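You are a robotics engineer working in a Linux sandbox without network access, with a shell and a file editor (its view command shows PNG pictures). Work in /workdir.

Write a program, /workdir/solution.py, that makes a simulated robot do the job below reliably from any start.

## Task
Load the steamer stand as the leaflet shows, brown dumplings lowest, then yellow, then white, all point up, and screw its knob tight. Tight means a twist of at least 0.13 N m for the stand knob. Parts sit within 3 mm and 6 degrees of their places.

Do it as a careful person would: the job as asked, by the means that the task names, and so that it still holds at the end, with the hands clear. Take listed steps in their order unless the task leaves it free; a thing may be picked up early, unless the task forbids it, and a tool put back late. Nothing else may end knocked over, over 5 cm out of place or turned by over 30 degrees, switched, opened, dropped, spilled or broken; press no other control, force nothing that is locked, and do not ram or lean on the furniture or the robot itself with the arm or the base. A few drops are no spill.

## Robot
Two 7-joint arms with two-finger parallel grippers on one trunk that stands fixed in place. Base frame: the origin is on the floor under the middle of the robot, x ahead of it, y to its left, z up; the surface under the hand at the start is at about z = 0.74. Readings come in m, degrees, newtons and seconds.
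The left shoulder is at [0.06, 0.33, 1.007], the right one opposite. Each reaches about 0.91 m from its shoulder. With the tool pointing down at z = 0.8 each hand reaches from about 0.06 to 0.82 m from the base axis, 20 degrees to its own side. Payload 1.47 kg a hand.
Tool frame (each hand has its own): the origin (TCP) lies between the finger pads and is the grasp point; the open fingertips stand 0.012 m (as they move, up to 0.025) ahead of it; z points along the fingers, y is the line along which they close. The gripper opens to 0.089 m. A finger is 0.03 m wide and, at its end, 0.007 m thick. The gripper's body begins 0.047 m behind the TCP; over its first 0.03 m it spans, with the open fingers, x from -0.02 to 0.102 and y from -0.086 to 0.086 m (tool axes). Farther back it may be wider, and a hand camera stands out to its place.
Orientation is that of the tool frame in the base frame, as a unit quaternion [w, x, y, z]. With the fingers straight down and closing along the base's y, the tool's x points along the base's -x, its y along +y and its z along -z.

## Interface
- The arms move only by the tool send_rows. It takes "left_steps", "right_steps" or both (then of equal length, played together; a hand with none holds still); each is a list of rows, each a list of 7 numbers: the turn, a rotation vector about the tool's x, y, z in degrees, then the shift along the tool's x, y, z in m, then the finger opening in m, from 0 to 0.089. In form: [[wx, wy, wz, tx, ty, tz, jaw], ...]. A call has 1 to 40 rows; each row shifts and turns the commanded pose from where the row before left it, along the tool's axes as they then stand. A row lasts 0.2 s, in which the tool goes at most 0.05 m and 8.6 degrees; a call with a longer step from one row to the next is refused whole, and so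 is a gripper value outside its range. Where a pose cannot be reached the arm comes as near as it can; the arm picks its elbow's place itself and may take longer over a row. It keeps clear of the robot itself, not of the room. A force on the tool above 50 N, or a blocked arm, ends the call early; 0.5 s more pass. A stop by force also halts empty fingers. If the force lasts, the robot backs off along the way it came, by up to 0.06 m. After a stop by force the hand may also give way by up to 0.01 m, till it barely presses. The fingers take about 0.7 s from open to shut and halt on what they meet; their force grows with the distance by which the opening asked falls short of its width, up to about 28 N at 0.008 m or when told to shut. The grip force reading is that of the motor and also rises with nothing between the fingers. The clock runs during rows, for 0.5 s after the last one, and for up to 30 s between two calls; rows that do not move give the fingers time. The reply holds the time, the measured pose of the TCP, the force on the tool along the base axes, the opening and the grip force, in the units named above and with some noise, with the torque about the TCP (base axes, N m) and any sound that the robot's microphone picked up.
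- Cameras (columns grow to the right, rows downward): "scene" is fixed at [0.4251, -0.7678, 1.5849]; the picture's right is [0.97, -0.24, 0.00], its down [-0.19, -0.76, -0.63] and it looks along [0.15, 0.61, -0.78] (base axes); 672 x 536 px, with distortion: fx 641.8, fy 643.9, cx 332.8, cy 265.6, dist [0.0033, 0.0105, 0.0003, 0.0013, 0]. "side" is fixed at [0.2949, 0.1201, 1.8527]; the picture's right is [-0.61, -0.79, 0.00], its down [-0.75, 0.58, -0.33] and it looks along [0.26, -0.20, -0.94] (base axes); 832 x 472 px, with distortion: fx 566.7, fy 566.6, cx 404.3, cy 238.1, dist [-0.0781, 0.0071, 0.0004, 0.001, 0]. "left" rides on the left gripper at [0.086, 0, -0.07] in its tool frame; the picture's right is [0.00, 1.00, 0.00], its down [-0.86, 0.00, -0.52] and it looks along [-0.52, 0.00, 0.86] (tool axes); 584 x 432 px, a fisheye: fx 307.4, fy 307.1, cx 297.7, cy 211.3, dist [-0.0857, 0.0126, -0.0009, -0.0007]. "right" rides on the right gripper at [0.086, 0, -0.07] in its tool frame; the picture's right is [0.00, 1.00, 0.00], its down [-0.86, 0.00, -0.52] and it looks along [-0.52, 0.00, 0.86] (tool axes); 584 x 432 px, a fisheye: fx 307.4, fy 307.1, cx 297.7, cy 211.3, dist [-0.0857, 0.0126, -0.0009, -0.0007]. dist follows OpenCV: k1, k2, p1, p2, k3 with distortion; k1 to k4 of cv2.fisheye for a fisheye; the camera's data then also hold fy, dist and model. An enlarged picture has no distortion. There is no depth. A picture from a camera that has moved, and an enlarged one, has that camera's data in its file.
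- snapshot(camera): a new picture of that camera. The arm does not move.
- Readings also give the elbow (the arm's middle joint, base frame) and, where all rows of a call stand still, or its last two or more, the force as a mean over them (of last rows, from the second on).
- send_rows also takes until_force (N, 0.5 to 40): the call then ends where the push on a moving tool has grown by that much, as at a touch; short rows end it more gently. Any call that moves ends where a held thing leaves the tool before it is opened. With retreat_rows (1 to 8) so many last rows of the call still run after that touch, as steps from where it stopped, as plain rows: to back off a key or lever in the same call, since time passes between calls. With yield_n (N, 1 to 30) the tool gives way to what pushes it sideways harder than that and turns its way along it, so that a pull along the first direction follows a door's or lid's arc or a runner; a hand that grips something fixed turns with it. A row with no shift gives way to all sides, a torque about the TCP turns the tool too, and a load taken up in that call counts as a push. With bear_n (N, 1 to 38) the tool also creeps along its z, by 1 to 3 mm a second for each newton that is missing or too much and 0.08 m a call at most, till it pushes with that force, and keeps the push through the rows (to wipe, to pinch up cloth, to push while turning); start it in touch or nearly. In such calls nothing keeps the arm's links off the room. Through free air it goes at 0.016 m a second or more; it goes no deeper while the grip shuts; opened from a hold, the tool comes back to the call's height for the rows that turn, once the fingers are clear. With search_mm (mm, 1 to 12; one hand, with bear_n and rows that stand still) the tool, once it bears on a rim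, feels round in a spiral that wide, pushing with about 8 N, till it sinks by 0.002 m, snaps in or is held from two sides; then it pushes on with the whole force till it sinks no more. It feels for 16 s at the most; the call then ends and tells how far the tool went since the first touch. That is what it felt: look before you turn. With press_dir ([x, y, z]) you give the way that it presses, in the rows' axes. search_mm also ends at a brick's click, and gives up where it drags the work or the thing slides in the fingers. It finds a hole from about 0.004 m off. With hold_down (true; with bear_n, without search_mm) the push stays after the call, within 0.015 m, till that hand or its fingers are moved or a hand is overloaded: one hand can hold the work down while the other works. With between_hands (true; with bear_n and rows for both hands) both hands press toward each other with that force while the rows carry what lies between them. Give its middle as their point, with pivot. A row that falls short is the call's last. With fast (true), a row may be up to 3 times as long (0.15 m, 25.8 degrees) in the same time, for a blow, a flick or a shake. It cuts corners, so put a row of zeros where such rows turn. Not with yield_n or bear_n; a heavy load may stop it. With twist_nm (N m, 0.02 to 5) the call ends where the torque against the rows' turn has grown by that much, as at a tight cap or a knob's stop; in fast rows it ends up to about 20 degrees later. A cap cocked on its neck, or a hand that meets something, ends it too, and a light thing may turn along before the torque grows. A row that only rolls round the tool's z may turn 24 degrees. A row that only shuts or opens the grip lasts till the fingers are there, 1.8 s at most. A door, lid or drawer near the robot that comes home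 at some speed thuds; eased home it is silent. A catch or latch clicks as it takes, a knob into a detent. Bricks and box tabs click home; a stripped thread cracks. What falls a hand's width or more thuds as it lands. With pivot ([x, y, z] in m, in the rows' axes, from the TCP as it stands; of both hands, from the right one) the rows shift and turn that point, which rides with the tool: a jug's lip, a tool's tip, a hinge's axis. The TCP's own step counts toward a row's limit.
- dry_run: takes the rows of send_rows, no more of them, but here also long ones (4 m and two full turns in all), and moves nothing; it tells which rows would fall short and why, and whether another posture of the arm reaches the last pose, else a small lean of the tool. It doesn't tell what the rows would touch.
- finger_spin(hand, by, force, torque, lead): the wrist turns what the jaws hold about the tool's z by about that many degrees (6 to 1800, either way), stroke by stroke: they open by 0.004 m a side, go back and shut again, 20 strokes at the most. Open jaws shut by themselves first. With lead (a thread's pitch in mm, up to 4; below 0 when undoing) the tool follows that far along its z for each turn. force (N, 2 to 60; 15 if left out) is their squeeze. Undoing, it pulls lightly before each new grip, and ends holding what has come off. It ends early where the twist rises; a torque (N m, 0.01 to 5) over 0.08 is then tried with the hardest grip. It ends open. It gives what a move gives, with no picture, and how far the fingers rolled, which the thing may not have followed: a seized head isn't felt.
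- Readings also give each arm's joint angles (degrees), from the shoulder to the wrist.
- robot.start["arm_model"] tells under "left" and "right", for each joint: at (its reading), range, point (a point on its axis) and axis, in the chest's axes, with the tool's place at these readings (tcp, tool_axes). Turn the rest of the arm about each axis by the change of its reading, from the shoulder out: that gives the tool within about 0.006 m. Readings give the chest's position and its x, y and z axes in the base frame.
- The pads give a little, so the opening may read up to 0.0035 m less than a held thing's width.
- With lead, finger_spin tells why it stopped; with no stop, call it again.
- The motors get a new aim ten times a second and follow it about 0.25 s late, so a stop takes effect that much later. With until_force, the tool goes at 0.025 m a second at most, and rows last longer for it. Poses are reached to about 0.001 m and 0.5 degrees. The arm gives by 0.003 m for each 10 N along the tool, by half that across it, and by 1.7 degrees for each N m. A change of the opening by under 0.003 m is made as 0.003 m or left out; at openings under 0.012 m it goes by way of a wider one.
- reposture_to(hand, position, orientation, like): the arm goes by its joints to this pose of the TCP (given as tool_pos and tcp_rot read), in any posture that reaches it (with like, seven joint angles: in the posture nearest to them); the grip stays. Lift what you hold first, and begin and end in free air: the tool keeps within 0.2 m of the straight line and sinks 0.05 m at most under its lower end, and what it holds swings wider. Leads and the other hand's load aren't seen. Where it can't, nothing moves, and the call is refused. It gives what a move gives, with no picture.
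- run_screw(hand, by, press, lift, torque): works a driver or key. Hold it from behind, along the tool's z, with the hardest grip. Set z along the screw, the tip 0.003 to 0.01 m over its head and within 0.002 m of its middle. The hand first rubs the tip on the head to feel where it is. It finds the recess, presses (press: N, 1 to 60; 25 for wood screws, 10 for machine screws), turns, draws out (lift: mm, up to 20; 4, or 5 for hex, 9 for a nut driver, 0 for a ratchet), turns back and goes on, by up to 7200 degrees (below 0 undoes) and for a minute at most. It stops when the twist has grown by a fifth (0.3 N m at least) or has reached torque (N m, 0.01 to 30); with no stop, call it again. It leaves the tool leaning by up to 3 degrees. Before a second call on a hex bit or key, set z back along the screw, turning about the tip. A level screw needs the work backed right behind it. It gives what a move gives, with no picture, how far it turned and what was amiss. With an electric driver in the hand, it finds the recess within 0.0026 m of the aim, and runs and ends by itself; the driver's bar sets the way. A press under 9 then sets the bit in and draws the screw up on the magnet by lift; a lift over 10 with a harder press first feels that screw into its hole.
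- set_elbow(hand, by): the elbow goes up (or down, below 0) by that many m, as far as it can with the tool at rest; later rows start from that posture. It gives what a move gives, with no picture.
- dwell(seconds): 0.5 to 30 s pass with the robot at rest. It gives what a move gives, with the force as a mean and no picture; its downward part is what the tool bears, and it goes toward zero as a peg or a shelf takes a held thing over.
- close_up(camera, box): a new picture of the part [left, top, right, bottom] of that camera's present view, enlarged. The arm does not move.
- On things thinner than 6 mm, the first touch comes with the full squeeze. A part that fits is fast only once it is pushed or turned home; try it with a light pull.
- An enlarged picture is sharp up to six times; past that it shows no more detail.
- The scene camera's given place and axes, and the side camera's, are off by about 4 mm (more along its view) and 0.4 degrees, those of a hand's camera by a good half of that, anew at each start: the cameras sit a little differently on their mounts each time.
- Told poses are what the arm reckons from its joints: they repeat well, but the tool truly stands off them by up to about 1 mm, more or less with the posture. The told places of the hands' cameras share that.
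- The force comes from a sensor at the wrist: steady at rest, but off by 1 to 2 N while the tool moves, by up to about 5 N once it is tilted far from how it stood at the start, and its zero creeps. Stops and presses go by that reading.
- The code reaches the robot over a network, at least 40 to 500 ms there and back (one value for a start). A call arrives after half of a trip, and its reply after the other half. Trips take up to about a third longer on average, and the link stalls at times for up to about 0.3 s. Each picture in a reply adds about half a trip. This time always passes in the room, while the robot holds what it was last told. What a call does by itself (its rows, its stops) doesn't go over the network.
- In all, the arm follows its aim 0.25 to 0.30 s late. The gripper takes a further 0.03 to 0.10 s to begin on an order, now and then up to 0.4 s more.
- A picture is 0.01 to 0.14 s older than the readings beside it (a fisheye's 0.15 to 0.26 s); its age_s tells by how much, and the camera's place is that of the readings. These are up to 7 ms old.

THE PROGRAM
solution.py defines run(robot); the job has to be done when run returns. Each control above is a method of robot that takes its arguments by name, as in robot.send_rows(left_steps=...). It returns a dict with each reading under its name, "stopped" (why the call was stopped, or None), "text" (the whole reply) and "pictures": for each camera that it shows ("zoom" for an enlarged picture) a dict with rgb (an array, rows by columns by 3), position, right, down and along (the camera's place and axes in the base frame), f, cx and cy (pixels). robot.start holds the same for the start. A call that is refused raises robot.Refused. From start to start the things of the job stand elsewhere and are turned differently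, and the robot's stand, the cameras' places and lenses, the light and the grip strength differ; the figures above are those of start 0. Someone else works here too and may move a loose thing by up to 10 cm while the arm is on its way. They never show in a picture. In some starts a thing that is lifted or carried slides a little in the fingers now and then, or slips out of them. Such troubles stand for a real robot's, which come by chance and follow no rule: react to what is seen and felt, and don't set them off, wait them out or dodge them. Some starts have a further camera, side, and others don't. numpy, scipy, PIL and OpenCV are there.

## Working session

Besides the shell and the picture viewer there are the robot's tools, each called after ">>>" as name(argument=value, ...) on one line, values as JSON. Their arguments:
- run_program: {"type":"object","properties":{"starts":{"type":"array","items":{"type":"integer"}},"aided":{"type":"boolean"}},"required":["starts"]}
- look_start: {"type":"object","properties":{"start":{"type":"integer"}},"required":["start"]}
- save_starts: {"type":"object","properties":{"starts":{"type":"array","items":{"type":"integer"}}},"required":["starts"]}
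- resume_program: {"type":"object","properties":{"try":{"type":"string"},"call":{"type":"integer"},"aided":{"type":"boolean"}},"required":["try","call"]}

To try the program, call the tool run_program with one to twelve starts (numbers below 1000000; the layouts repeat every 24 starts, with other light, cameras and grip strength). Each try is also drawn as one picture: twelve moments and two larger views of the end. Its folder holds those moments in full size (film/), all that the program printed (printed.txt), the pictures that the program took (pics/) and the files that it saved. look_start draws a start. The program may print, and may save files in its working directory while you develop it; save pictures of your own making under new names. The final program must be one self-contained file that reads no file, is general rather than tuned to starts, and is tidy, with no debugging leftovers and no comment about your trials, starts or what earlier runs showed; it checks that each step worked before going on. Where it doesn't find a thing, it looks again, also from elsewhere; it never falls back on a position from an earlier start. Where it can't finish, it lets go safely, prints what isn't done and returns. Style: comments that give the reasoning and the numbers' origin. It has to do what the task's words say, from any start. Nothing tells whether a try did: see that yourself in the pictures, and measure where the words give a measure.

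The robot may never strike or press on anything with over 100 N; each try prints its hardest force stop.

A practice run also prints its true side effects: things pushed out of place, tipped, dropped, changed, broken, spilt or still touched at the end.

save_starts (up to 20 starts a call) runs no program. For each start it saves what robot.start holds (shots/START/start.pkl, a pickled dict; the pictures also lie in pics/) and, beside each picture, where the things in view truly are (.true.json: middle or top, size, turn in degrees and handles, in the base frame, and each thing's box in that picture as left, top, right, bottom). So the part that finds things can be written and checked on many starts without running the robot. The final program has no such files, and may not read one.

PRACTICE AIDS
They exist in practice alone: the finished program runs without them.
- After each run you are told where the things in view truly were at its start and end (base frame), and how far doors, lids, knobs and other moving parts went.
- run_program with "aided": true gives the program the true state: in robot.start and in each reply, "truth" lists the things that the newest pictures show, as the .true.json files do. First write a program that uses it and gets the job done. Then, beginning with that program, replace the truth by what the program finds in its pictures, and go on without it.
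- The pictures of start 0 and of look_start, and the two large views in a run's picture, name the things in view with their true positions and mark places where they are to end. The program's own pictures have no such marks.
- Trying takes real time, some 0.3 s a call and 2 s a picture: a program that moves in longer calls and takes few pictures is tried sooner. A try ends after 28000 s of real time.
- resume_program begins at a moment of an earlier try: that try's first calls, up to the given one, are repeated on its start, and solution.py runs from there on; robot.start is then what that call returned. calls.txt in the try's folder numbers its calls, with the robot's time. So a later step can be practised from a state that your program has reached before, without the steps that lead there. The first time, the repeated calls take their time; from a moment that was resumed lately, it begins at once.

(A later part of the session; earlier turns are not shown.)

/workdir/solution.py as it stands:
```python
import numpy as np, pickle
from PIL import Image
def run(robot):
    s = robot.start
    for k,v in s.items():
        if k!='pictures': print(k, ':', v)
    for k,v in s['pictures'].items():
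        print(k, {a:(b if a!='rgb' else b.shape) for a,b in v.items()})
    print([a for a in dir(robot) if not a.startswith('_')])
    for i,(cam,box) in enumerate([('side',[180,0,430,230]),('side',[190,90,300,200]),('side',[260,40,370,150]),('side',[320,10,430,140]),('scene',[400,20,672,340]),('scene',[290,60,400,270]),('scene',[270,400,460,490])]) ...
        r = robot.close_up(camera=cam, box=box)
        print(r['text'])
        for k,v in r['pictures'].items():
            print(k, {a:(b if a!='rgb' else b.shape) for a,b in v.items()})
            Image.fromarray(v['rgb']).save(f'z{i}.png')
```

```bash
cd /workdir; cat > mont.py <<'EOF'
import sys
from PIL import Image, ImageDraw
def mont(files, out, cols=3, w=640, labels=None):
    ims=[Image.open(f).convert('RGB') if isinstance(f,str) else Image.fromarray(f) for f in files]
    ims=[i.resize((w,int(i.height*w/i.width)),Image.LANCZOS) for i in ims]
    h=max(i.height for i in ims); rows=(len(ims)+cols-1)//cols
    M=Image.new('RGB',(w*cols,h*rows))
    for k,i in enumerate(ims):
        M.paste(i,((k%cols)*w,(k//cols)*h))
        ImageDraw.Draw(M).text(((k%cols)*w+4,(k//cols)*h+4),str(labels[k] if labels else (files[k] if isinstance(files[k],str) else k)),fill=(255,0,255))
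    M.save(out)
if __name__=='__main__':
    mont(sys.argv[4:],sys.argv[1],int(sys.argv[2]),int(sys.argv[3]))
EOF
python3 mont.py m1.png 3 600 shots/{1,2,3,4,5,6}/pics/000_scene.png;python3 mont.py m2.png 3 600 shots/{7,8,9,10,11,12}/pics/000_scene.png
python3 - <<'EOF'
import pickle,json,glob,numpy as np
for s in range(12):
    d=pickle.load(open(f'/workdir/shots/{s}/start.pkl','rb'))
    print(s,list(d['pictures']),d['left_tool_pos'],d['right_tool_pos'],d['chest position'],d['left_joint angles'],d['right_joint angles'])
    T={}
    for f in glob.glob(f'/workdir/shots/{s}/pics/*.true.json'):
        for t in json.load(open(f))['things']:
            T[(t['name'],tuple(t['centre']))]=t
    for k in sorted(T): 
        t=T[k]; print('   ',t['name'],t['centre'],t['size'],t['yaw'],t['tilt'],t['foot_top_z'], {a:b for a,b in t.items() if a not in('name','centre','size','yaw','tilt','foot_top_z','box')}) if s<4 or 'dumpling' not in t['name'] else None
EOF
```

```text
0 ['scene', 'right', 'left', 'side'] [0.3909, 0.0255, 1.0888] [0.4599, -0.3229, 1.055] [0.0, -0.0, 1.007] [34.0, -5.6, 8.1, 103.0, 0.8, 82.5, -138.0] [-73.1, -35.0, 56.5, 116.8, 28.6, 85.0, 155.1]
    brown dumpling [0.496, -0.224, 0.759] [0.032, 0.032, 0.031] 87.0 0 [0.744, 0.775] {}
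    brown dumpling [0.577, -0.298, 0.759] [0.032, 0.032, 0.031] 127.0 0 [0.744, 0.775] {}
    brown dumpling [0.863, -0.427, 0.755] [0.032, 0.032, 0.031] 159.0 0 [0.74, 0.771] {}
    spacer sleeve [0.465, -0.446, 0.755] [0.016, 0.016, 0.022] 87.0 0 [0.744, 0.766] {}
    spacer sleeve [0.531, -0.449, 0.755] [0.016, 0.016, 0.022] 87.0 0 [0.744, 0.766] {}
    spacer sleeve [0.597, -0.452, 0.755] [0.016, 0.016, 0.022] 87.0 0 [0.744, 0.766] {}
    steamer plate [0.534, 0.206, 0.755] [0.131, 0.129, 0.022] -87.0 0 [0.744, 0.766] {}
    steamer plate [0.668, 0.293, 0.755] [0.131, 0.129, 0.022] -87.0 0 [0.744, 0.766] {}
    steamer plate [0.676, 0.133, 0.755] [0.131, 0.129, 0.022] -87.0 0 [0.744, 0.766] {}
    steamer stand [0.645, -0.067, 0.819] [0.12, 0.12, 0.159] -99.0 0 [0.74, 0.899] {}
    white dumpling [0.492, -0.294, 0.759] [0.032, 0.032, 0.031] 145.0 0 [0.744, 0.775] {}
    white dumpling [0.574, -0.368, 0.759] [0.032, 0.032, 0.031] -175.0 0 [0.744, 0.775] {}
    white dumpling [0.65, -0.303, 0.759] [0.032, 0.032, 0.031] -157.0 0 [0.744, 0.775] {}
    yellow dumpling [0.489, -0.364, 0.759] [0.032, 0.032, 0.031] 176.0 0 [0.744, 0.775] {}
    yellow dumpling [0.581, -0.228, 0.759] [0.032, 0.032, 0.031] 96.0 0 [0.744, 0.775] {}
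    yellow dumpling [0.752, -0.227, 0.755] [0.032, 0.032, 0.031] 174.0 0 [0.74, 0.771] {}
1 ['scene', 'right', 'left', 'side'] [0.4468, 0.1202, 0.983] [0.4089, -0.2169, 1.081] [0.0001, -0.0, 1.007] [31.5, -6.1, -2.9, 121.1, -0.3, 65.0, -151.2] [78.4, -34.2, -44.2, 118.5, -23.1, 87.6, -139.4]
    brown dumpling [0.493, -0.084, 0.759] [0.032, 0.032, 0.031] 90.0 0 [0.744, 0.775] {}
    brown dumpling [0.579, -0.153, 0.759] [0.032, 0.032, 0.031] 130.0 0 [0.744, 0.775] {}
    brown dumpling [0.65, -0.127, 0.759] [0.032, 0.032, 0.031] 98.0 0 [0.744, 0.775] {}
    spacer sleeve [0.474, -0.307, 0.755] [0.016, 0.016, 0.022] 90.0 0 [0.744, 0.766] {}
    spacer sleeve [0.54, -0.307, 0.755] [0.016, 0.016, 0.022] 90.0 0 [0.744, 0.766] {}
    spacer sleeve [0.606, -0.306, 0.755] [0.016, 0.016, 0.022] 90.0 0 [0.744, 0.766] {}
    steamer plate [0.536, 0.312, 0.755] [0.131, 0.129, 0.022] -85.0 0 [0.744, 0.766] {}
    steamer plate [0.665, 0.405, 0.755] [0.131, 0.129, 0.022] -85.0 0 [0.744, 0.766] {}
    steamer plate [0.681, 0.246, 0.755] [0.131, 0.129, 0.022] -85.0 0 [0.744, 0.766] {}
    steamer stand [0.628, 0.048, 0.819] [0.12, 0.12, 0.159] -89.0 0 [0.74, 0.899] {}
    white dumpling [0.494, -0.154, 0.759] [0.032, 0.032, 0.031] 148.0 0 [0.744, 0.775] {}
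    white dumpling [0.579, -0.223, 0.759] [0.032, 0.032, 0.031] -172.0 0 [0.744, 0.775] {}
    white dumpling [0.647, -0.062, 0.759] [0.032, 0.032, 0.031] -148.0 0 [0.744, 0.775] {}
    yellow dumpling [0.494, -0.224, 0.759] [0.032, 0.032, 0.031] 179.0 0 [0.744, 0.775] {}
    yellow dumpling [0.578, -0.083, 0.759] [0.032, 0.032, 0.031] 99.0 0 [0.744, 0.775] {}
    yellow dumpling [0.65, -0.281, 0.759] [0.032, 0.032, 0.031] 96.0 0 [0.744, 0.775] {}
2 ['scene', 'right', 'left', 'side'] [0.4428, 0.1336, 0.9891] [0.4008, -0.2316, 1.0488] [0.0, -0.0001, 1.0071] [40.1, -8.5, -12.3, 122.3, -1.9, 66.0, -151.3] [76.5, -38.2, -44.7, 125.6, -26.0, 84.3, -138.5]
    brown dumpling [0.544, -0.089, 0.759] [0.032, 0.032, 0.031] 91.0 0 [0.744, 0.775] {}
    brown dumpling [0.63, -0.158, 0.759] [0.032, 0.032, 0.031] 131.0 0 [0.744, 0.775] {}
    brown dumpling [0.859, -0.194, 0.755] [0.032, 0.032, 0.031] 105.0 0 [0.74, 0.771] {}
    spacer sleeve [0.527, -0.312, 0.755] [0.016, 0.016, 0.022] 91.0 0 [0.744, 0.766] {}
    spacer sleeve [0.593, -0.311, 0.755] [0.016, 0.016, 0.022] 91.0 0 [0.744, 0.766] {}
    spacer sleeve [0.659, -0.31, 0.755] [0.016, 0.016, 0.022] 91.0 0 [0.744, 0.766] {}
    steamer plate [0.572, 0.327, 0.755] [0.131, 0.129, 0.022] -79.0 0 [0.744, 0.766] {}
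    steamer plate [0.693, 0.431, 0.755] [0.131, 0.129, 0.022] -79.0 0 [0.744, 0.766] {}
    steamer plate [0.722, 0.274, 0.755] [0.131, 0.129, 0.022] -79.0 0 [0.744, 0.766] {}
    steamer stand [0.664, 0.071, 0.819] [0.12, 0.12, 0.159] -93.0 0 [0.74, 0.899] {}
    white dumpling [0.545, -0.159, 0.759] [0.032, 0.032, 0.031] 149.0 0 [0.744, 0.775] {}
    white dumpling [0.631, -0.228, 0.759] [0.032, 0.032, 0.031] -171.0 0 [0.744, 0.775] {}
    white dumpling [0.714, -0.086, 0.759] [0.032, 0.032, 0.031] 109.0 0 [0.744, 0.775] {}
    yellow dumpling [0.546, -0.229, 0.759] [0.032, 0.032, 0.031] 180.0 0 [0.744, 0.775] {}
    yellow dumpling [0.629, -0.088, 0.759] [0.032, 0.032, 0.031] 100.0 0 [0.744, 0.775] {}
    yellow dumpling [0.697, -0.238, 0.759] [0.032, 0.032, 0.031] 63.0 0 [0.744, 0.775] {}
3 ['scene', 'right', 'left', 'side'] [0.3908, 0.0268, 1.0704] [0.4755, -0.3685, 1.0434] [0.0001, -0.0001, 1.0071] [32.4, -6.1, 9.5, 106.6, 1.0, 79.4, -138.3] [-60.6, -19.0, 47.8, 116.7, 14.3, 76.8, 162.3]
    brown dumpling [0.45, -0.18, 0.759] [0.032, 0.032, 0.031] 90.0 0 [0.744, 0.775] {}
    brown dumpling [0.535, -0.25, 0.759] [0.032, 0.032, 0.031] 130.0 0 [0.744, 0.775] {}
    brown dumpling [0.714, -0.142, 0.755] [0.032, 0.032, 0.031] 134.0 0 [0.74, 0.771] {}
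    spacer sleeve [0.43, -0.403, 0.755] [0.016, 0.016, 0.022] 90.0 0 [0.744, 0.766] {}
    spacer sleeve [0.496, -0.403, 0.755] [0.016, 0.016, 0.022] 90.0 0 [0.744, 0.766] {}
    spacer sleeve [0.562, -0.403, 0.755] [0.016, 0.016, 0.022] 90.0 0 [0.744, 0.766] {}
    steamer plate [0.474, 0.252, 0.755] [0.131, 0.129, 0.022] -92.0 0 [0.744, 0.766] {}
    steamer plate [0.619, 0.177, 0.755] [0.131, 0.129, 0.022] 180.0 0 [0.744, 0.766] {}
    steamer plate [0.633, 0.347, 0.755] [0.131, 0.129, 0.022] 8.0 0 [0.744, 0.767] {}
    steamer stand [0.551, -0.021, 0.819] [0.12, 0.12, 0.159] -94.0 0 [0.74, 0.899] {}
    white dumpling [0.45, -0.25, 0.759] [0.032, 0.032, 0.031] 148.0 0 [0.744, 0.775] {}
    white dumpling [0.535, -0.32, 0.759] [0.032, 0.032, 0.031] -172.0 0 [0.744, 0.775] {}
    white dumpling [0.616, -0.264, 0.759] [0.032, 0.032, 0.031] -120.0 0 [0.744, 0.775] {}
    yellow dumpling [0.45, -0.32, 0.759] [0.032, 0.032, 0.031] 179.0 0 [0.744, 0.775] {}
    yellow dumpling [0.535, -0.18, 0.759] [0.032, 0.032, 0.031] 99.0 0 [0.744, 0.775] {}
    yellow dumpling [0.657, -0.408, 0.759] [0.032, 0.032, 0.031] 29.0 0 [0.744, 0.775] {}
4 ['scene', 'right', 'left', 'side'] [0.496, 0.1988, 0.9913] [0.4359, -0.1566, 1.0408] [0.0, 0.0002, 1.007] [106.7, -29.1, -77.3, 115.4, -29.7, 73.8, -139.8] [83.1, -21.2, -49.8, 117.6, -16.4, 77.0, -140.9]
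    spacer sleeve [0.462, -0.253, 0.755] [0.016, 0.016, 0.022] 89.0 0 [0.744, 0.766] {}
    spacer sleeve [0.528, -0.255, 0.755] [0.016, 0.016, 0.022] 89.0 0 [0.744, 0.766] {}
    spacer sleeve [0.594, -0.257, 0.755] [0.016, 0.016, 0.022] 89.0 0 [0.744, 0.766] {}
    steamer plate [0.536, 0.417, 0.755] [0.131, 0.129, 0.022] -91.0 0 [0.744, 0.766] {}
    steamer plate [0.673, 0.334, 0.755] [0.131, 0.129, 0.022] -91.0 0 [0.744, 0.766] {}
    steamer plate [0.675, 0.494, 0.755] [0.131, 0.129, 0.022] -91.0 0 [0.744, 0.766] {}
    steamer stand [0.61, 0.127, 0.819] [0.12, 0.12, 0.159] -74.0 0 [0.74, 0.899] {}
5 ['scene', 'right', 'left', 'side'] [0.4339, 0.1592, 1.0456] [0.4236, -0.187, 1.0575] [-0.0001, -0.0, 1.007] [40.0, -13.6, -13.8, 117.8, -3.2, 75.4, -152.5] [82.4, -28.8, -48.2, 118.7, -21.4, 82.0, -138.9]
    spacer sleeve [0.477, -0.273, 0.755] [0.016, 0.016, 0.022] 92.0 0 [0.744, 0.766] {}
    spacer sleeve [0.543, -0.27, 0.755] [0.016, 0.016, 0.022] 92.0 0 [0.744, 0.766] {}
    spacer sleeve [0.609, -0.268, 0.755] [0.016, 0.016, 0.022] 92.0 0 [0.744, 0.766] {}
    steamer plate [0.536, 0.366, 0.755] [0.131, 0.129, 0.022] -94.0 0 [0.744, 0.766] {}
    steamer plate [0.668, 0.276, 0.755] [0.131, 0.129, 0.022] -94.0 0 [0.744, 0.766] {}
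    steamer plate [0.679, 0.436, 0.755] [0.131, 0.129, 0.022] -94.0 0 [0.744, 0.766] {}
    steamer stand [0.594, 0.107, 0.819] [0.12, 0.12, 0.159] -7.0 0 [0.74, 0.899] {}
6 ['scene', 'right', 'left', 'side'] [0.6054, 0.24, 0.9833] [0.4191, -0.1954, 1.0878] [0.0001, 0.0001, 1.0071] [-27.7, 20.4, 44.0, 94.2, -14.8, 71.5, -160.6] [81.2, -29.7, -45.9, 114.8, -20.9, 87.1, -139.6]
    spacer sleeve [0.53, -0.303, 0.755] [0.016, 0.016, 0.022] 90.0 0 [0.744, 0.766] {}
    spacer sleeve [0.596, -0.303, 0.755] [0.016, 0.016, 0.022] 90.0 0 [0.744, 0.766] {}
    spacer sleeve [0.662, -0.303, 0.755] [0.016, 0.016, 0.022] 90.0 0 [0.744, 0.766] {}
    steamer plate [0.556, 0.341, 0.755] [0.131, 0.129, 0.022] -91.0 0 [0.744, 0.766] {}
    steamer plate [0.692, 0.257, 0.755] [0.131, 0.129, 0.022] -91.0 0 [0.744, 0.766] {}
    steamer plate [0.696, 0.417, 0.755] [0.131, 0.129, 0.022] -91.0 0 [0.744, 0.766] {}
    steamer stand [0.608, 0.077, 0.819] [0.12, 0.12, 0.159] -173.0 0 [0.74, 0.899] {}
7 ['scene', 'right', 'left', 'side'] [0.403, 0.2288, 1.0647] [0.3633, -0.1454, 1.085] [0.0, -0.0, 1.0069] [36.4, -24.8, -16.0, 123.9, -6.7, 80.0, -156.9] [59.2, -26.1, -21.5, 120.6, -9.3, 84.0, -139.4]
    spacer sleeve [0.47, -0.242, 0.755] [0.016, 0.016, 0.022] 90.0 0 [0.744, 0.766] {}
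    spacer sleeve [0.536, -0.243, 0.755] [0.016, 0.016, 0.022] 90.0 0 [0.744, 0.766] {}
    spacer sleeve [0.602, -0.243, 0.755] [0.016, 0.016, 0.022] 90.0 0 [0.744, 0.766] {}
    steamer plate [0.516, 0.388, 0.755] [0.131, 0.129, 0.022] -92.0 0 [0.744, 0.766] {}
    steamer plate [0.652, 0.304, 0.755] [0.131, 0.129, 0.022] -92.0 0 [0.744, 0.766] {}
    steamer plate [0.657, 0.464, 0.755] [0.131, 0.129, 0.022] -92.0 0 [0.744, 0.766] {}
    steamer stand [0.557, 0.131, 0.819] [0.12, 0.12, 0.159] -167.0 0 [0.74, 0.899] {}
8 ['scene', 'right', 'left', 'side'] [0.4339, 0.161, 1.0178] [0.4125, -0.2108, 1.0623] [-0.0002, -0.0001, 1.0069] [39.5, -13.3, -13.8, 122.1, -3.4, 70.9, -152.7] [79.2, -33.6, -45.7, 120.9, -23.5, 84.4, -138.8]
    spacer sleeve [0.48, -0.353, 0.755] [0.016, 0.016, 0.022] 90.0 0 [0.744, 0.766] {}
    spacer sleeve [0.546, -0.353, 0.755] [0.016, 0.016, 0.022] 90.0 0 [0.744, 0.766] {}
    spacer sleeve [0.612, -0.353, 0.755] [0.016, 0.016, 0.022] 90.0 0 [0.744, 0.766] {}
    steamer plate [0.505, 0.276, 0.755] [0.131, 0.129, 0.022] -89.0 0 [0.744, 0.766] {}
    steamer plate [0.642, 0.358, 0.755] [0.131, 0.129, 0.022] -89.0 0 [0.744, 0.766] {}
    steamer plate [0.644, 0.198, 0.755] [0.131, 0.129, 0.022] -89.0 0 [0.744, 0.766] {}
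    steamer stand [0.648, 0.028, 0.819] [0.12, 0.12, 0.159] -101.0 0 [0.74, 0.899] {}
9 ['scene', 'right', 'left', 'side'] [0.4376, 0.1505, 1.0269] [0.4175, -0.2005, 1.0331] [-0.0, -0.0001, 1.0069] [40.0, -12.0, -13.3, 119.4, -2.8, 72.2, -152.1] [80.1, -31.6, -48.1, 124.3, -23.4, 79.0, -138.7]
    spacer sleeve [0.432, -0.327, 0.755] [0.016, 0.016, 0.022] 95.0 0 [0.744, 0.766] {}
    spacer sleeve [0.497, -0.321, 0.755] [0.016, 0.016, 0.022] 95.0 0 [0.744, 0.766] {}
    spacer sleeve [0.563, -0.316, 0.755] [0.016, 0.016, 0.022] 95.0 0 [0.744, 0.766] {}
    steamer plate [0.459, 0.34, 0.755] [0.131, 0.129, 0.022] -88.0 0 [0.744, 0.766] {}
    steamer plate [0.594, 0.426, 0.755] [0.131, 0.129, 0.022] -88.0 0 [0.744, 0.766] {}
    steamer plate [0.601, 0.266, 0.755] [0.131, 0.129, 0.022] -88.0 0 [0.744, 0.766] {}
    steamer stand [0.529, 0.09, 0.819] [0.12, 0.12, 0.159] 9.0 0 [0.74, 0.899] {}
10 ['scene', 'right', 'left', 'side'] [0.4255, 0.1823, 1.0759] [0.4235, -0.1873, 1.0133] [-0.0001, -0.0001, 1.007] [38.7, -17.0, -14.1, 115.9, -4.1, 80.6, -154.1] [81.3, -28.3, -50.1, 125.4, -22.1, 74.8, -138.9]
    spacer sleeve [0.464, -0.342, 0.755] [0.016, 0.016, 0.022] 92.0 0 [0.744, 0.766] {}
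    spacer sleeve [0.53, -0.339, 0.755] [0.016, 0.016, 0.022] 92.0 0 [0.744, 0.766] {}
    spacer sleeve [0.596, -0.337, 0.755] [0.016, 0.016, 0.022] 92.0 0 [0.744, 0.766] {}
    steamer plate [0.528, 0.343, 0.755] [0.131, 0.129, 0.022] -91.0 0 [0.744, 0.766] {}
    steamer plate [0.664, 0.26, 0.755] [0.131, 0.129, 0.022] -91.0 0 [0.744, 0.766] {}
    steamer plate [0.733, 0.421, 0.755] [0.131, 0.129, 0.022] -97.0 0 [0.744, 0.766] {}
    steamer stand [0.568, 0.082, 0.819] [0.12, 0.12, 0.159] 1.0 0 [0.74, 0.899] {}
11 ['scene', 'right', 'left', 'side'] [0.4461, 0.1229, 0.9984] [0.4215, -0.1914, 1.0715] [-0.0002, -0.0002, 1.0071] [40.5, -7.2, -11.7, 119.5, -1.6, 67.6, -150.5] [81.7, -29.3, -47.0, 117.0, -21.2, 84.3, -139.3]
    spacer sleeve [0.516, -0.31, 0.755] [0.016, 0.016, 0.022] 89.0 0 [0.744, 0.766] {}
    spacer sleeve [0.582, -0.311, 0.755] [0.016, 0.016, 0.022] 89.0 0 [0.744, 0.766] {}
    spacer sleeve [0.648, -0.312, 0.755] [0.016, 0.016, 0.022] 89.0 0 [0.744, 0.766] {}
    steamer plate [0.594, 0.327, 0.755] [0.131, 0.129, 0.022] -92.0 0 [0.744, 0.766] {}
    steamer plate [0.73, 0.243, 0.755] [0.131, 0.129, 0.022] -92.0 0 [0.744, 0.766] {}
    steamer plate [0.757, 0.42, 0.755] [0.131, 0.129, 0.022] -27.0 0 [0.744, 0.766] {}
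    steamer stand [0.681, 0.068, 0.819] [0.12, 0.12, 0.159] -92.0 0 [0.74, 0.899] {}
```

View /workdir/m1.png

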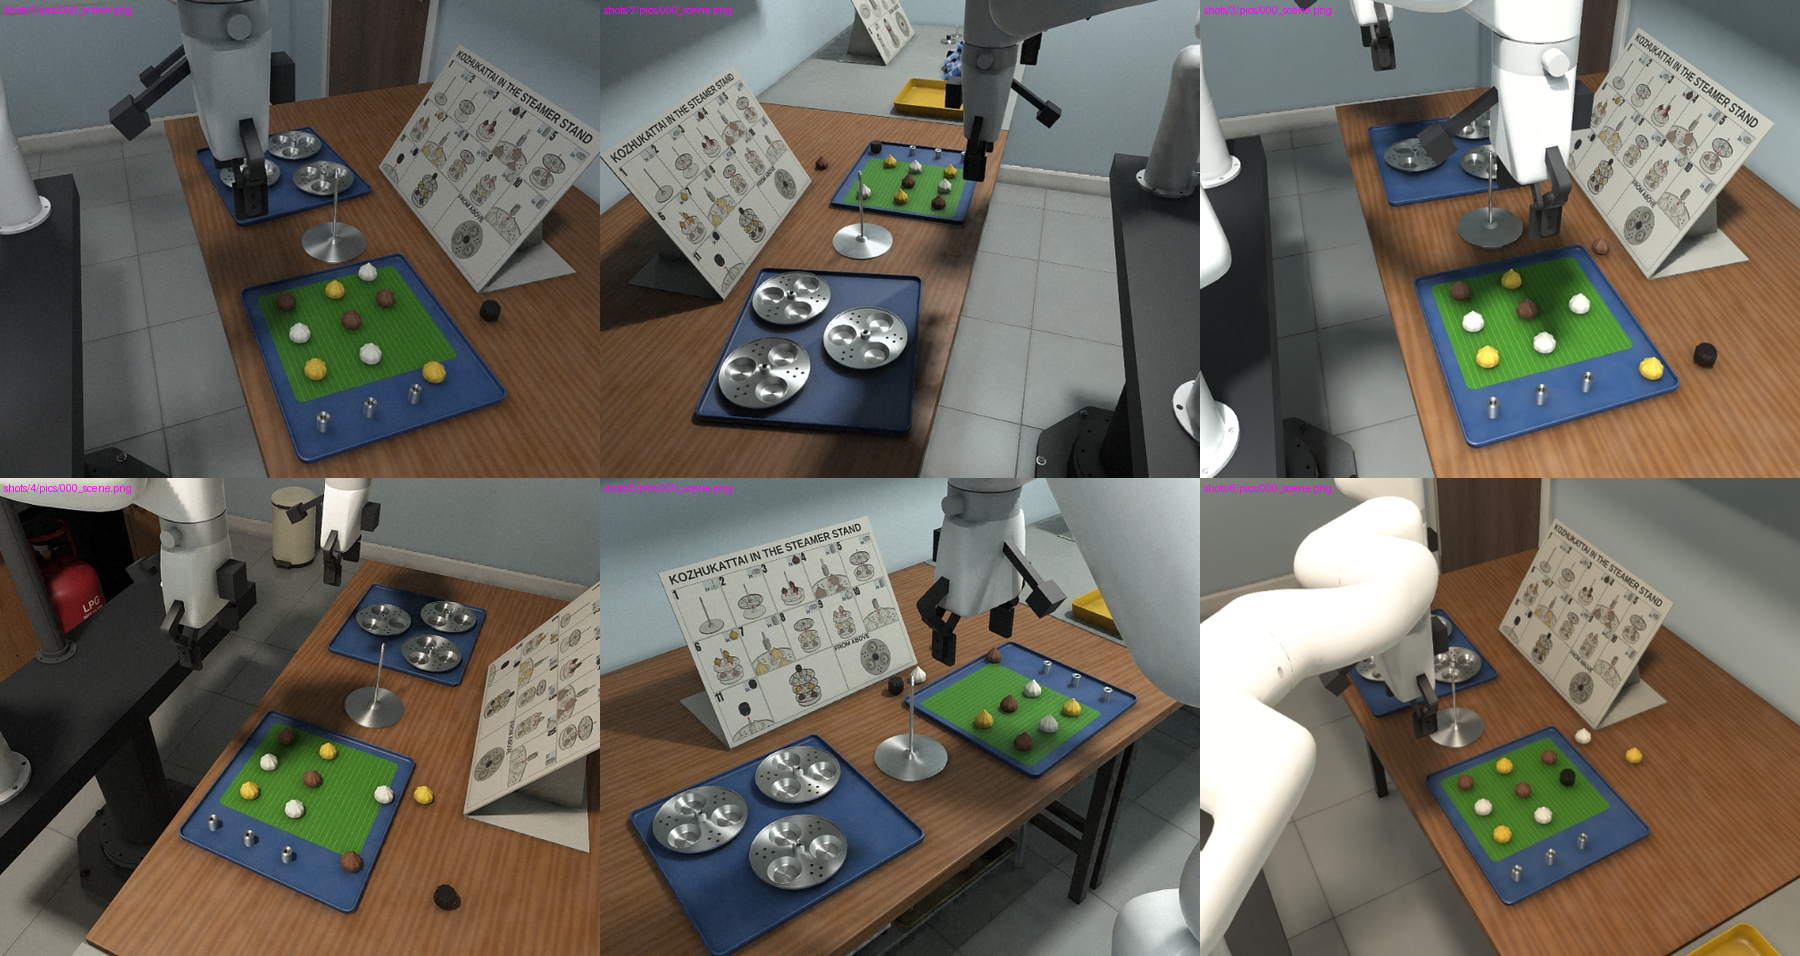

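View /workdir/m2.png

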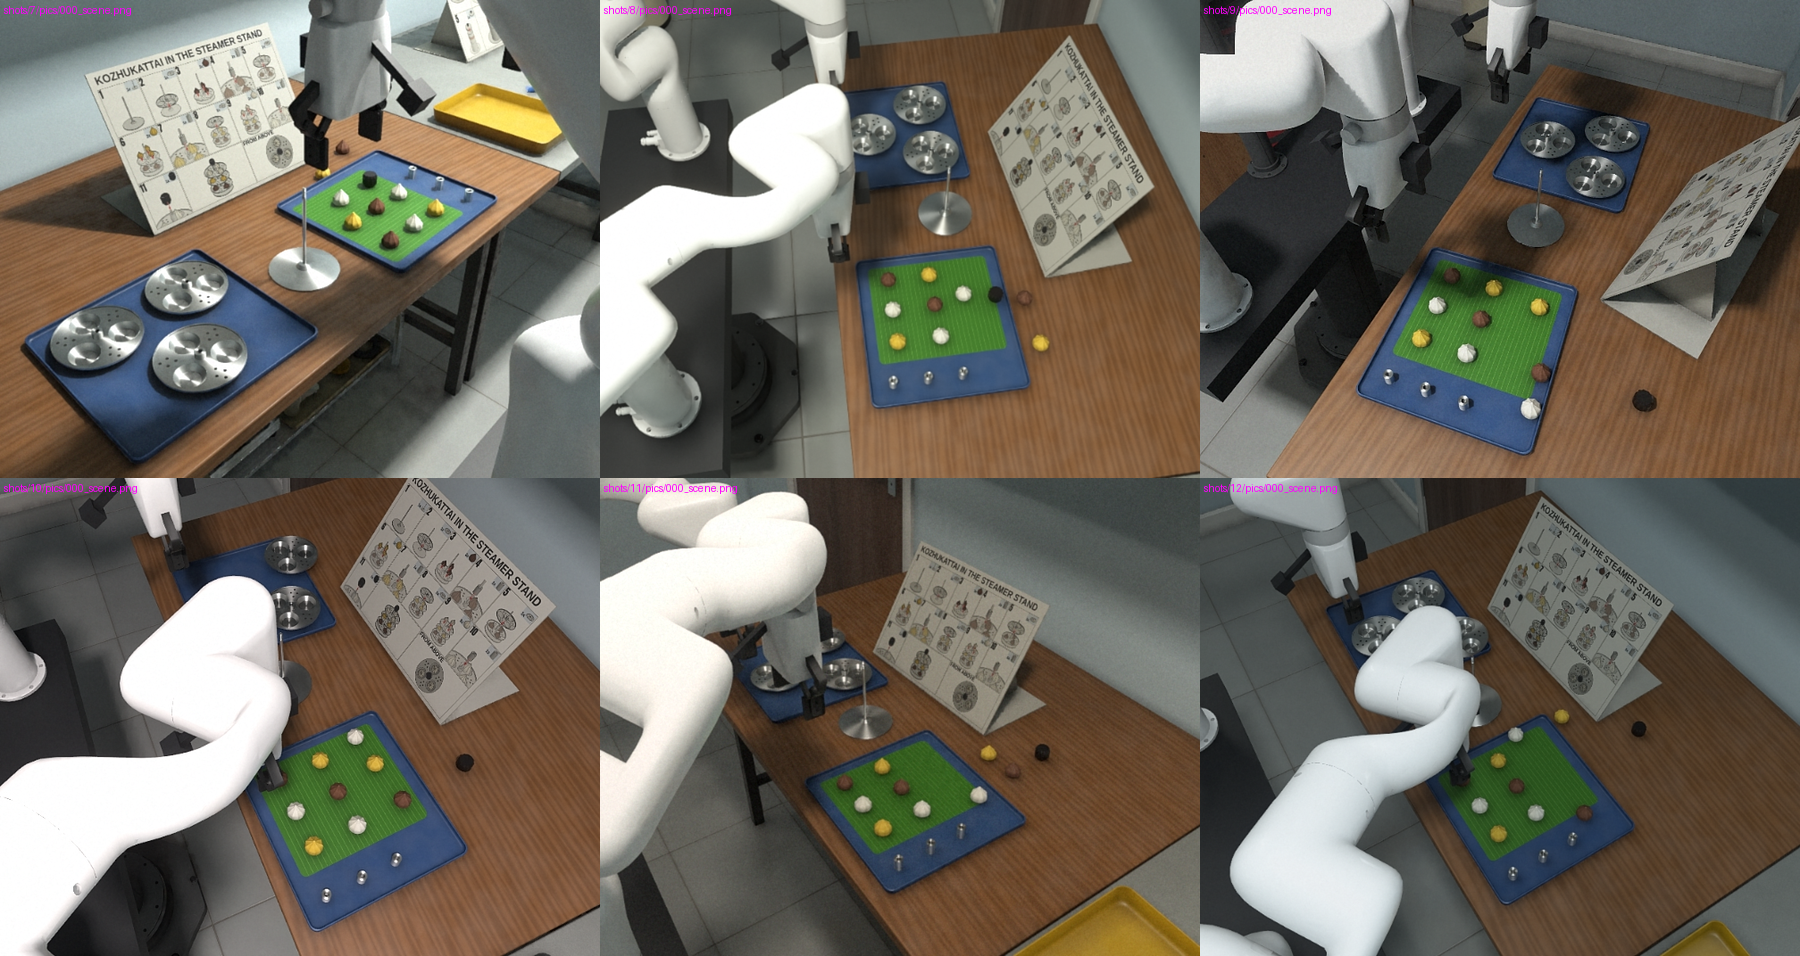

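```bash
cd /workdir; mkdir -p exp
cat > lib0.py <<'EOF'
import numpy as np, pickle, time
from PIL import Image
from scipy.spatial.transform import Rotation as Rot
def q2R(q): return Rot.from_quat([q[1],q[2],q[3],q[0]]).as_matrix()
def R2q(R):
    q=Rot.from_matrix(R).as_quat(); return [float(q[3]),float(q[0]),float(q[1]),float(q[2])]
def rz(d): return Rot.from_euler('z',d,degrees=True).as_matrix()
def ry(d): return Rot.from_euler('y',d,degrees=True).as_matrix()
def rx(d): return Rot.from_euler('x',d,degrees=True).as_matrix()
DOWN=np.diag([-1.,1,-1])
def ori(yaw=0,tilt=0):
    # tilt>0: fingers point forward (away from camera side), camera goes down; tilt<0: camera goes up/over
    return rz(yaw)@ry(-tilt)@DOWN
class Bot:
    def __init__(s,robot):
        s.r=robot; s.last=robot.start; s.n=0
        s.jaw={h:min(0.089,s.last[h+'_finger_gap']) for h in('left','right')}
    def pose(s,h): return np.array(s.last[h+'_tool_pos']),q2R(s.last[h+'_tcp_rot'])
    def rows(s,h,way,jaw=None,step=0.04,turn=8):
        p,R=s.pose(h); rows=[]
        if jaw is not None: s.jaw[h]=jaw
        for p1,R1 in way:
            p1=np.array(p1,float); R1=R if R1 is None else R1
            w=Rot.from_matrix(R.T@R1).as_rotvec()
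            n=int(max(1,np.ceil(np.linalg.norm(p1-p)/step),np.ceil(np.degrees(np.linalg.norm(w))/turn)))
            d=(p1-p)/n; dR=Rot.from_rotvec(w/n).as_matrix()
            for i in range(n):
                rows.append([*map(float,np.degrees(w/n)),*map(float,R.T@d),float(s.jaw[h])]); R=R@dR
            p=p1
        return rows
    def send(s,h,rows,**kw):
        for i in range(0,len(rows),40):
            s.last=s.r.send_rows(**{h+'_steps':rows[i:i+40]},**kw)
            if s.last['stopped']: print('STOP',s.last['stopped']); break
        return s.last
    def go(s,h,p,R=None,jaw=None,step=0.04,turn=8,**kw):
        r=s.send(h,s.rows(h,[(p,R)],jaw,step,turn),**kw)
        pp,RR=s.pose(h)
        print('go',h,np.round(p,4),'err mm',np.round((pp-p)*1e3,1),'deg',None if R is None else np.round(np.degrees(Rot.from_matrix(RR@R.T).as_rotvec()),2),'F',r[h+'_wrist_force'],'gap',r[h+'_finger_gap'],r[h+'_finger_force'],'q',r[h+'_joint angles'],list(r.get('pictures',{})))
        return r
    def grip(s,h,w,n=1):
        s.jaw[h]=w; r=s.send(h,[[0,0,0,0,0,0,w]]*n)
        print('grip',h,w,r[h+'_finger_gap'],r[h+'_finger_force'],r[h+'_wrist_force']); return r
    def save(s,pic,name):
        Image.fromarray(pic['rgb']).save(name+'.png'); pickle.dump({**{k:v for k,v in pic.items()},'read':{k:v for k,v in s.last.items() if k not in('pictures','text')}},open(name+'.pkl','wb'))
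    def snap(s,cam,name):
        r=s.r.snapshot(camera=cam); pic=r['pictures'][cam]; s.save(pic,name); return pic
    def zoom(s,cam,box,name):
        r=s.r.close_up(camera=cam,box=[int(round(b)) for b in box]); pic=r['pictures']['zoom']; s.save(pic,name); return pic
    def cam(s,h):
        pic=dict(s.r.start['pictures'][h]); p,R=s.pose(h)
        pic['position']=p+R@np.array([0.086,0,-0.07]); pic['right']=R@[0,1.,0]; pic['down']=R@[-.8555,0,-.5178]; pic['along']=R@[-.5178,0,.8555]
        return pic
    def zoom_at(s,cam,P,half,name):
        pic=s.cam(cam) if cam in('left','right') else s.r.start['pictures'][cam]
        u,v=proj(pic,P); H,W=pic['rgb'].shape[:2]
        return s.zoom(cam,[max(0,u-half),max(0,v-half*H/W),min(W,u+half),min(H,v+half*H/W)],name)
def proj(pic,P):
    d=np.asarray(P,float)-pic['position']; x=d@pic['right']; y=d@pic['down']; z=d@pic['along']
    m=pic.get('model')
    if m=='fisheye':
        r=np.hypot(x,y); t=np.arctan2(r,z); k=pic['dist']; td=t*(1+k[0]*t**2+k[1]*t**4+k[2]*t**6+k[3]*t**8); a=x/np.maximum(r,1e-12)*td; b=y/np.maximum(r,1e-12)*td
    else:
        a=x/z;b=y/z
        if m=='radial':
            k=pic['dist']; r2=a*a+b*b; g=1+k[0]*r2+k[1]*r2*r2+k[4]*r2**3
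            a,b=a*g+2*k[2]*a*b+k[3]*(r2+2*a*a),b*g+k[2]*(r2+2*b*b)+2*k[3]*a*b
    return np.stack([pic['f']*a+pic['cx'],pic.get('fy',pic['f'])*b+pic['cy']],-1)
def things(r,name): return [t for t in r.get('truth',[]) if name in t['name']]
EOF
cat > exp/e2.py <<'EOF'
def run(robot):
    b=Bot(robot); T=robot.start
    st=np.array(things(T,'stand')[0]['centre']); st[2]=0.74
    r=b.go('left',[0.45,0.25,1.0],ori(0))
    print(r['text'])
    # right hand looks at the rod from nearby
    b.go('right',[st[0],st[1],1.0],ori(0))
    b.go('right',[st[0],st[1],0.93],ori(0))
    b.snap('right','a0'); b.zoom_at('right',st+[0,0,.155],50,'a1'); b.zoom_at('right',st+[0,0,.01],70,'a2')
    b.go('right',[st[0],st[1],1.0],ori(0))
    b.go('right',[0.53,-0.449,0.9],ori(0))
    b.go('right',[0.53,-0.449,0.80],ori(0))
    b.snap('right','a3'); b.zoom_at('right',[0.531,-0.449,0.76],50,'a4')
    b.go('right',[0.50,-0.29,0.81],ori(0))
    b.zoom_at('right',[0.492,-0.294,0.76],60,'a5')
    b.go('right',[0.45,-0.29,0.95],ori(0))
    b.go('left',[0.534,0.206,0.83],ori(0))
    b.snap('left','a6'); b.zoom_at('left',[0.534,0.206,0.76],150,'a7'); b.zoom_at('left',[0.534,0.206,0.76],50,'a8')
    b.go('left',[0.45,0.15,0.95],ori(0))
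    # gripper seen from the other hand
    b.go('right',[0.45,-0.12,0.95],ori(90,45))
    b.snap('right','a9'); b.zoom_at('right',[0.42,0.15,1.02],150,'a10')
    b.grip('left',0.016)
    b.zoom_at('right',[0.42,0.15,1.02],150,'a11')
    b.go('left',[0.45,0.15,0.95],ori(90))
    b.zoom_at('right',[0.45,0.15,1.02],150,'a12')
    b.go('left',[0.45,0.15,0.95],ori(-90))
    b.zoom_at('right',[0.45,0.15,1.02],150,'a13')
EOF
cat lib0.py exp/e2.py > solution.py
```

```text
(no output)
```

>>> run_program(starts=[0], aided=true)

```text
start 0: the program ran to its end; ended at 39 s after 28 calls; force stops 0; side effects: none; picture: runs/004_start0/film.png
truly, at the start (base frame, m): steamer stand middle [0.645, -0.067, 0.819], turned -99.0 degrees; steamer plate middle [0.534, 0.206, 0.755], turned -87.0 degrees; brown dumpling middle [0.496, -0.224, 0.759], turned 87.0 degrees; brown dumpling middle [0.577, -0.298, 0.759], turned 127.0 degrees; brown dumpling middle [0.863, -0.427, 0.755], turned 159.0 degrees; spacer sleeve middle [0.465, -0.446, 0.755], turned 87.0 degrees; steamer plate middle [0.668, 0.293, 0.755], turned -87.0 degrees; yellow dumpling middle [0.581, -0.228, 0.759], turned 96.0 degrees; yellow dumpling middle [0.752, -0.227, 0.755], turned 174.0 degrees; yellow dumpling middle [0.489, -0.364, 0.759], turned 176.0 degrees; spacer sleeve middle [0.531, -0.449, 0.755], turned 87.0 degrees; steamer plate middle [0.676, 0.133, 0.755], turned -87.0 degrees; white dumpling middle [0.65, -0.303, 0.759], turned -157.0 degrees; white dumpling middle [0.492, -0.294, 0.759], turned 145.0 degrees; white dumpling middle [0.574, -0.368, 0.759], turned -175.0 degrees; spacer sleeve middle [0.597, -0.452, 0.755], turned 87.0 degrees
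truly, at the end (base frame, m): steamer stand middle [0.645, -0.067, 0.819], turned -99.0 degrees; steamer plate middle [0.534, 0.206, 0.755], turned -87.0 degrees; brown dumpling middle [0.496, -0.224, 0.759], turned 87.0 degrees; brown dumpling middle [0.577, -0.298, 0.759], turned 127.0 degrees; brown dumpling middle [0.863, -0.427, 0.755], turned 159.0 degrees; spacer sleeve middle [0.465, -0.446, 0.755], turned 87.0 degrees; steamer plate middle [0.668, 0.293, 0.755], turned -87.0 degrees; yellow dumpling middle [0.581, -0.228, 0.759], turned 96.0 degrees; yellow dumpling middle [0.752, -0.227, 0.755], turned 174.0 degrees; yellow dumpling middle [0.489, -0.364, 0.759], turned 176.0 degrees; spacer sleeve middle [0.531, -0.449, 0.755], turned 87.0 degrees; steamer plate middle [0.676, 0.133, 0.755], turned -87.0 degrees; white dumpling middle [0.65, -0.303, 0.759], turned -157.0 degrees; white dumpling middle [0.492, -0.294, 0.759], turned 145.0 degrees; white dumpling middle [0.574, -0.368, 0.759], turned -175.0 degrees; spacer sleeve middle [0.597, -0.452, 0.755], turned 87.0 degrees
0.038, 0.3481, 1.3029]
right_tool_pos: [0.4599, -0.3229, 1.055]
right_tcp_rot: [0.0, -0.001, 1.0, -0.001]
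right_wrist_force: [0.0, 0.1, 0.0]
right_wrist_torque: [-0.02, -0.01, 0.0]
right_finger_gap: 0.0889
right_finger_force: 0.1
right_joint angles: [-73.1, -35.0, 56.5, 116.8, 28.6, 85.0, 155.2]
right_elbow: [0.06, -0.1789, 1.2639]
left joints allow a turn about the tool's z of: [10.0, -350.0]
chest position: [0.0, -0.0, 1.007]
chest axes: [[1.0, 0.0, 0.0], [0.0, 1.0, 0.0], [0.0, 0.0, 1.0]]
go right [ 0.645 -0.067  1.   ] err mm [-4.7 -7.1  0.4] deg [-0.34  0.   -0.11] F [-0.1, -0.3, -0.7] gap 0.0889 0.0 q [-122.1, -74.9, 70.1, 58.9, 86.3, 114.5, 175.6] []
go right [ 0.645 -0.067  0.93 ] err mm [-1.  -0.8  2. ] deg [0.57 0.   0.11] F [0.2, -0.1, 0.1] gap 0.0889 0.0 q [-117.6, -80.9, 73.8, 67.6, 88.1, 108.4, 173.2] []
go right [ 0.645 -0.067  1.   ] err mm [ -0.5   1.8 -26.8] deg [-0.11 -0.11  0.34] F [0.2, 0.0, 0.0] gap 0.0889 0.2 q [-120.6, -76.5, 72.9, 60.8, 85.9, 111.2, 175.5] []
go right [ 0.53  -0.449  0.9  ] err mm [ 0.  -0.7 -0.3] deg [ 0.   -0.11  0.34] F [0.3, 0.2, 0.1] gap 0.0889 0.2 q [-127.0, -85.5, 72.2, 113.2, 78.7, 104.5, 117.4] []
go right [ 0.53  -0.449  0.8  ] err mm [ 0.1  0.  -0.3] deg [ 0.    0.46 -0.23] F [0.2, 0.0, 0.1] gap 0.0889 0.1 q [-124.5, -92.4, 82.9, 117.7, 88.5, 97.6, 118.1] []
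go right [ 0.5  -0.29  0.81] err mm [-0.6  1.   0.3] deg [ 0.23 -0.23 -0.11] F [0.3, -0.1, 0.0] gap 0.0889 0.1 q [-98.6, -94.0, 80.6, 127.3, 87.8, 99.9, 134.4] []
go right [ 0.45 -0.29  0.95] err mm [-0.1 -0.3  0.1] deg [-0.11  0.   -0.23] F [-0.2, 0.1, -0.1] gap 0.0889 0.2 q [-96.8, -86.4, 61.0, 127.1, 68.5, 110.3, 131.5] []
go left [0.534 0.206 0.83 ] err mm [ 0.5  0.  -0.1] deg [0.   0.11 0.11] F [-0.2, 0.0, 0.1] gap 0.0889 0.2 q [22.5, 15.1, -8.1, 122.5, 3.1, 42.8, -167.5] []
go left [0.45 0.15 0.95] err mm [-1.1  0.5 -0.4] deg [ 0.   -0.11  0.11] F [0.0, 0.0, -0.2] gap 0.0889 0.1 q [28.0, -6.7, -3.1, 127.4, -0.5, 59.3, -154.7] []
go right [ 0.45 -0.12  0.95] err mm [-0.6  0.   0.1] deg [-0.21 -0.14  0.12] F [-0.3, 0.5, 0.2] gap 0.0889 0.0 q [-87.2, -66.1, 70.7, 134.3, 94.0, 116.6, 52.4] []
grip left 0.016 0.0156 0.0 [-0.1, 0.0, -0.3]
go left [0.45 0.15 0.95] err mm [0.5 0.  0.2] deg [ 0.16 -0.    0.  ] F [0.0, -0.1, -0.1] gap 0.0156 0.0 q [22.8, -6.4, 1.9, 126.8, 0.2, 59.6, -65.4] []
go left [0.45 0.15 0.95] err mm [ 0.5 -0.7 -1.2] deg [-0.41  0.08 13.65] F [-0.1, 0.1, -0.1] gap 0.0156 0.0 q [146.1, -106.0, -49.8, 119.1, -85.3, 132.2, -175.3] []
```

```bash
cd /workdir/runs/004_start0; head -30 printed.txt; cat calls.txt | cut -c1-150 | head -12; python3 ../../mont.py /workdir/m1.png 3 584 a0.png a1.png a2.png a3.png a4.png a5.png a6.png a7.png a8.png;  python3 ../../mont.py /workdir/m2.png 3 584 a9.png a10.png a11.png a12.png a13.png
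```

```text
go left [0.45 0.25 1.  ] err mm [-0.8  0.3  0. ] deg [-0.11  0.11  0.  ] F [-0.1, 0.1, 0.0] gap 0.0889 0.0 q [22.2, -15.2, -9.7, 127.0, -2.6, 68.0, -166.2] []
time_s: 2.1
left_tool_pos: [0.4492, 0.2503, 1.0]
left_tcp_rot: [-0.001, 0.0, 1.0, -0.001]
left_wrist_force: [-0.1, 0.1, 0.0]
left_wrist_torque: [0.0, 0.0, 0.0]
left_finger_gap: 0.0889
left_finger_force: 0.0
left_joint angles: [22.2, -15.2, -9.7, 127.0, -2.6, 68.0, -166.2]
left_elbow: [0.038, 0.3481, 1.3029]
right_tool_pos: [0.4599, -0.3229, 1.055]
right_tcp_rot: [0.0, -0.001, 1.0, -0.001]
right_wrist_force: [0.0, 0.1, 0.0]
right_wrist_torque: [-0.02, -0.01, 0.0]
right_finger_gap: 0.0889
right_finger_force: 0.1
right_joint angles: [-73.1, -35.0, 56.5, 116.8, 28.6, 85.0, 155.2]
right_elbow: [0.06, -0.1789, 1.2639]
left joints allow a turn about the tool's z of: [10.0, -350.0]
chest position: [0.0, -0.0, 1.007]
chest axes: [[1.0, 0.0, 0.0], [0.0, 1.0, 0.0], [0.0, 0.0, 1.0]]
go right [ 0.645 -0.067  1.   ] err mm [-4.7 -7.1  0.4] deg [-0.34  0.   -0.11] F [-0.1, -0.3, -0.7] gap 0.0889 0.0 q [-122.1, -74.9, 70.1, 58.9, 86.3, 114.5, 175.6] []
go right [ 0.645 -0.067  0.93 ] err mm [-1.  -0.8  2. ] deg [0.57 0.   0.11] F [0.2, -0.1, 0.1] gap 0.0889 0.0 q [-117.6, -80.9, 73.8, 67.6, 88.1, 108.4, 173.2] []
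go right [ 0.645 -0.067  1.   ] err mm [ -0.5   1.8 -26.8] deg [-0.11 -0.11  0.34] F [0.2, 0.0, 0.0] gap 0.0889 0.2 q [-120.6, -76.5, 72.9, 60.8, 85.9, 111.2, 175.5] []
go right [ 0.53  -0.449  0.9  ] err mm [ 0.  -0.7 -0.3] deg [ 0.   -0.11  0.34] F [0.3, 0.2, 0.1] gap 0.0889 0.2 q [-127.0, -85.5, 72.2, 113.2, 78.7, 104.5, 117.4] []
go right [ 0.53  -0.449  0.8  ] err mm [ 0.1  0.  -0.3] deg [ 0.    0.46 -0.23] F [0.2, 0.0, 0.1] gap 0.0889 0.1 q [-124.5, -92.4, 82.9, 117.7, 88.5, 97.6, 118.1] []
go right [ 0.5  -0.29  0.81] err mm [-0.6  1.   0.3] deg [ 0.23 -0.23 -0.11] F [0.3, -0.1, 0.0] gap 0.0889 0.1 q [-98.6, -94.0, 80.6, 127.3, 87.8, 99.9, 134.4] []
go right [ 0.45 -0.29  0.95] err mm [-0.1 -0.3  0.1] deg [-0.11  0.   -0.23] F [-0.2, 0.1, -0.1] gap 0.0889 0.2 q [-96.8, -86.4, 61.0, 127.1, 68.5, 110.3, 131.5] []
go left [0.534 0.206 0.83 ] err mm [ 0.5  0.  -0.1] deg [0.   0.11 0.11] F [-0.2, 0.0, 0.1] gap 0.0889 0.2 q [22.5, 15.1, -8.1, 122.5, 3.1, 42.8, -167.5] []
go left [0.45 0.15 0.95] err mm [-1.1  0.5 -0.4] deg [ 0.   -0.11  0.11] F [0.0, 0.0, -0.2] gap 0.0889 0.1 q [28.0, -6.7, -3.1, 127.4, -0.5, 59.3, -154.7] []
1 2.1 s send_rows
2 4.7 s send_rows
3 5.9 s send_rows
4 6.1 s snapshot
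5 6.5 s close_up
6 7.1 s close_up
7 8.8 s send_rows
8 11.7 s send_rows
9 13.1 s send_rows
10 13.3 s snapshot
11 13.8 s close_up
12 16.1 s send_rows
```

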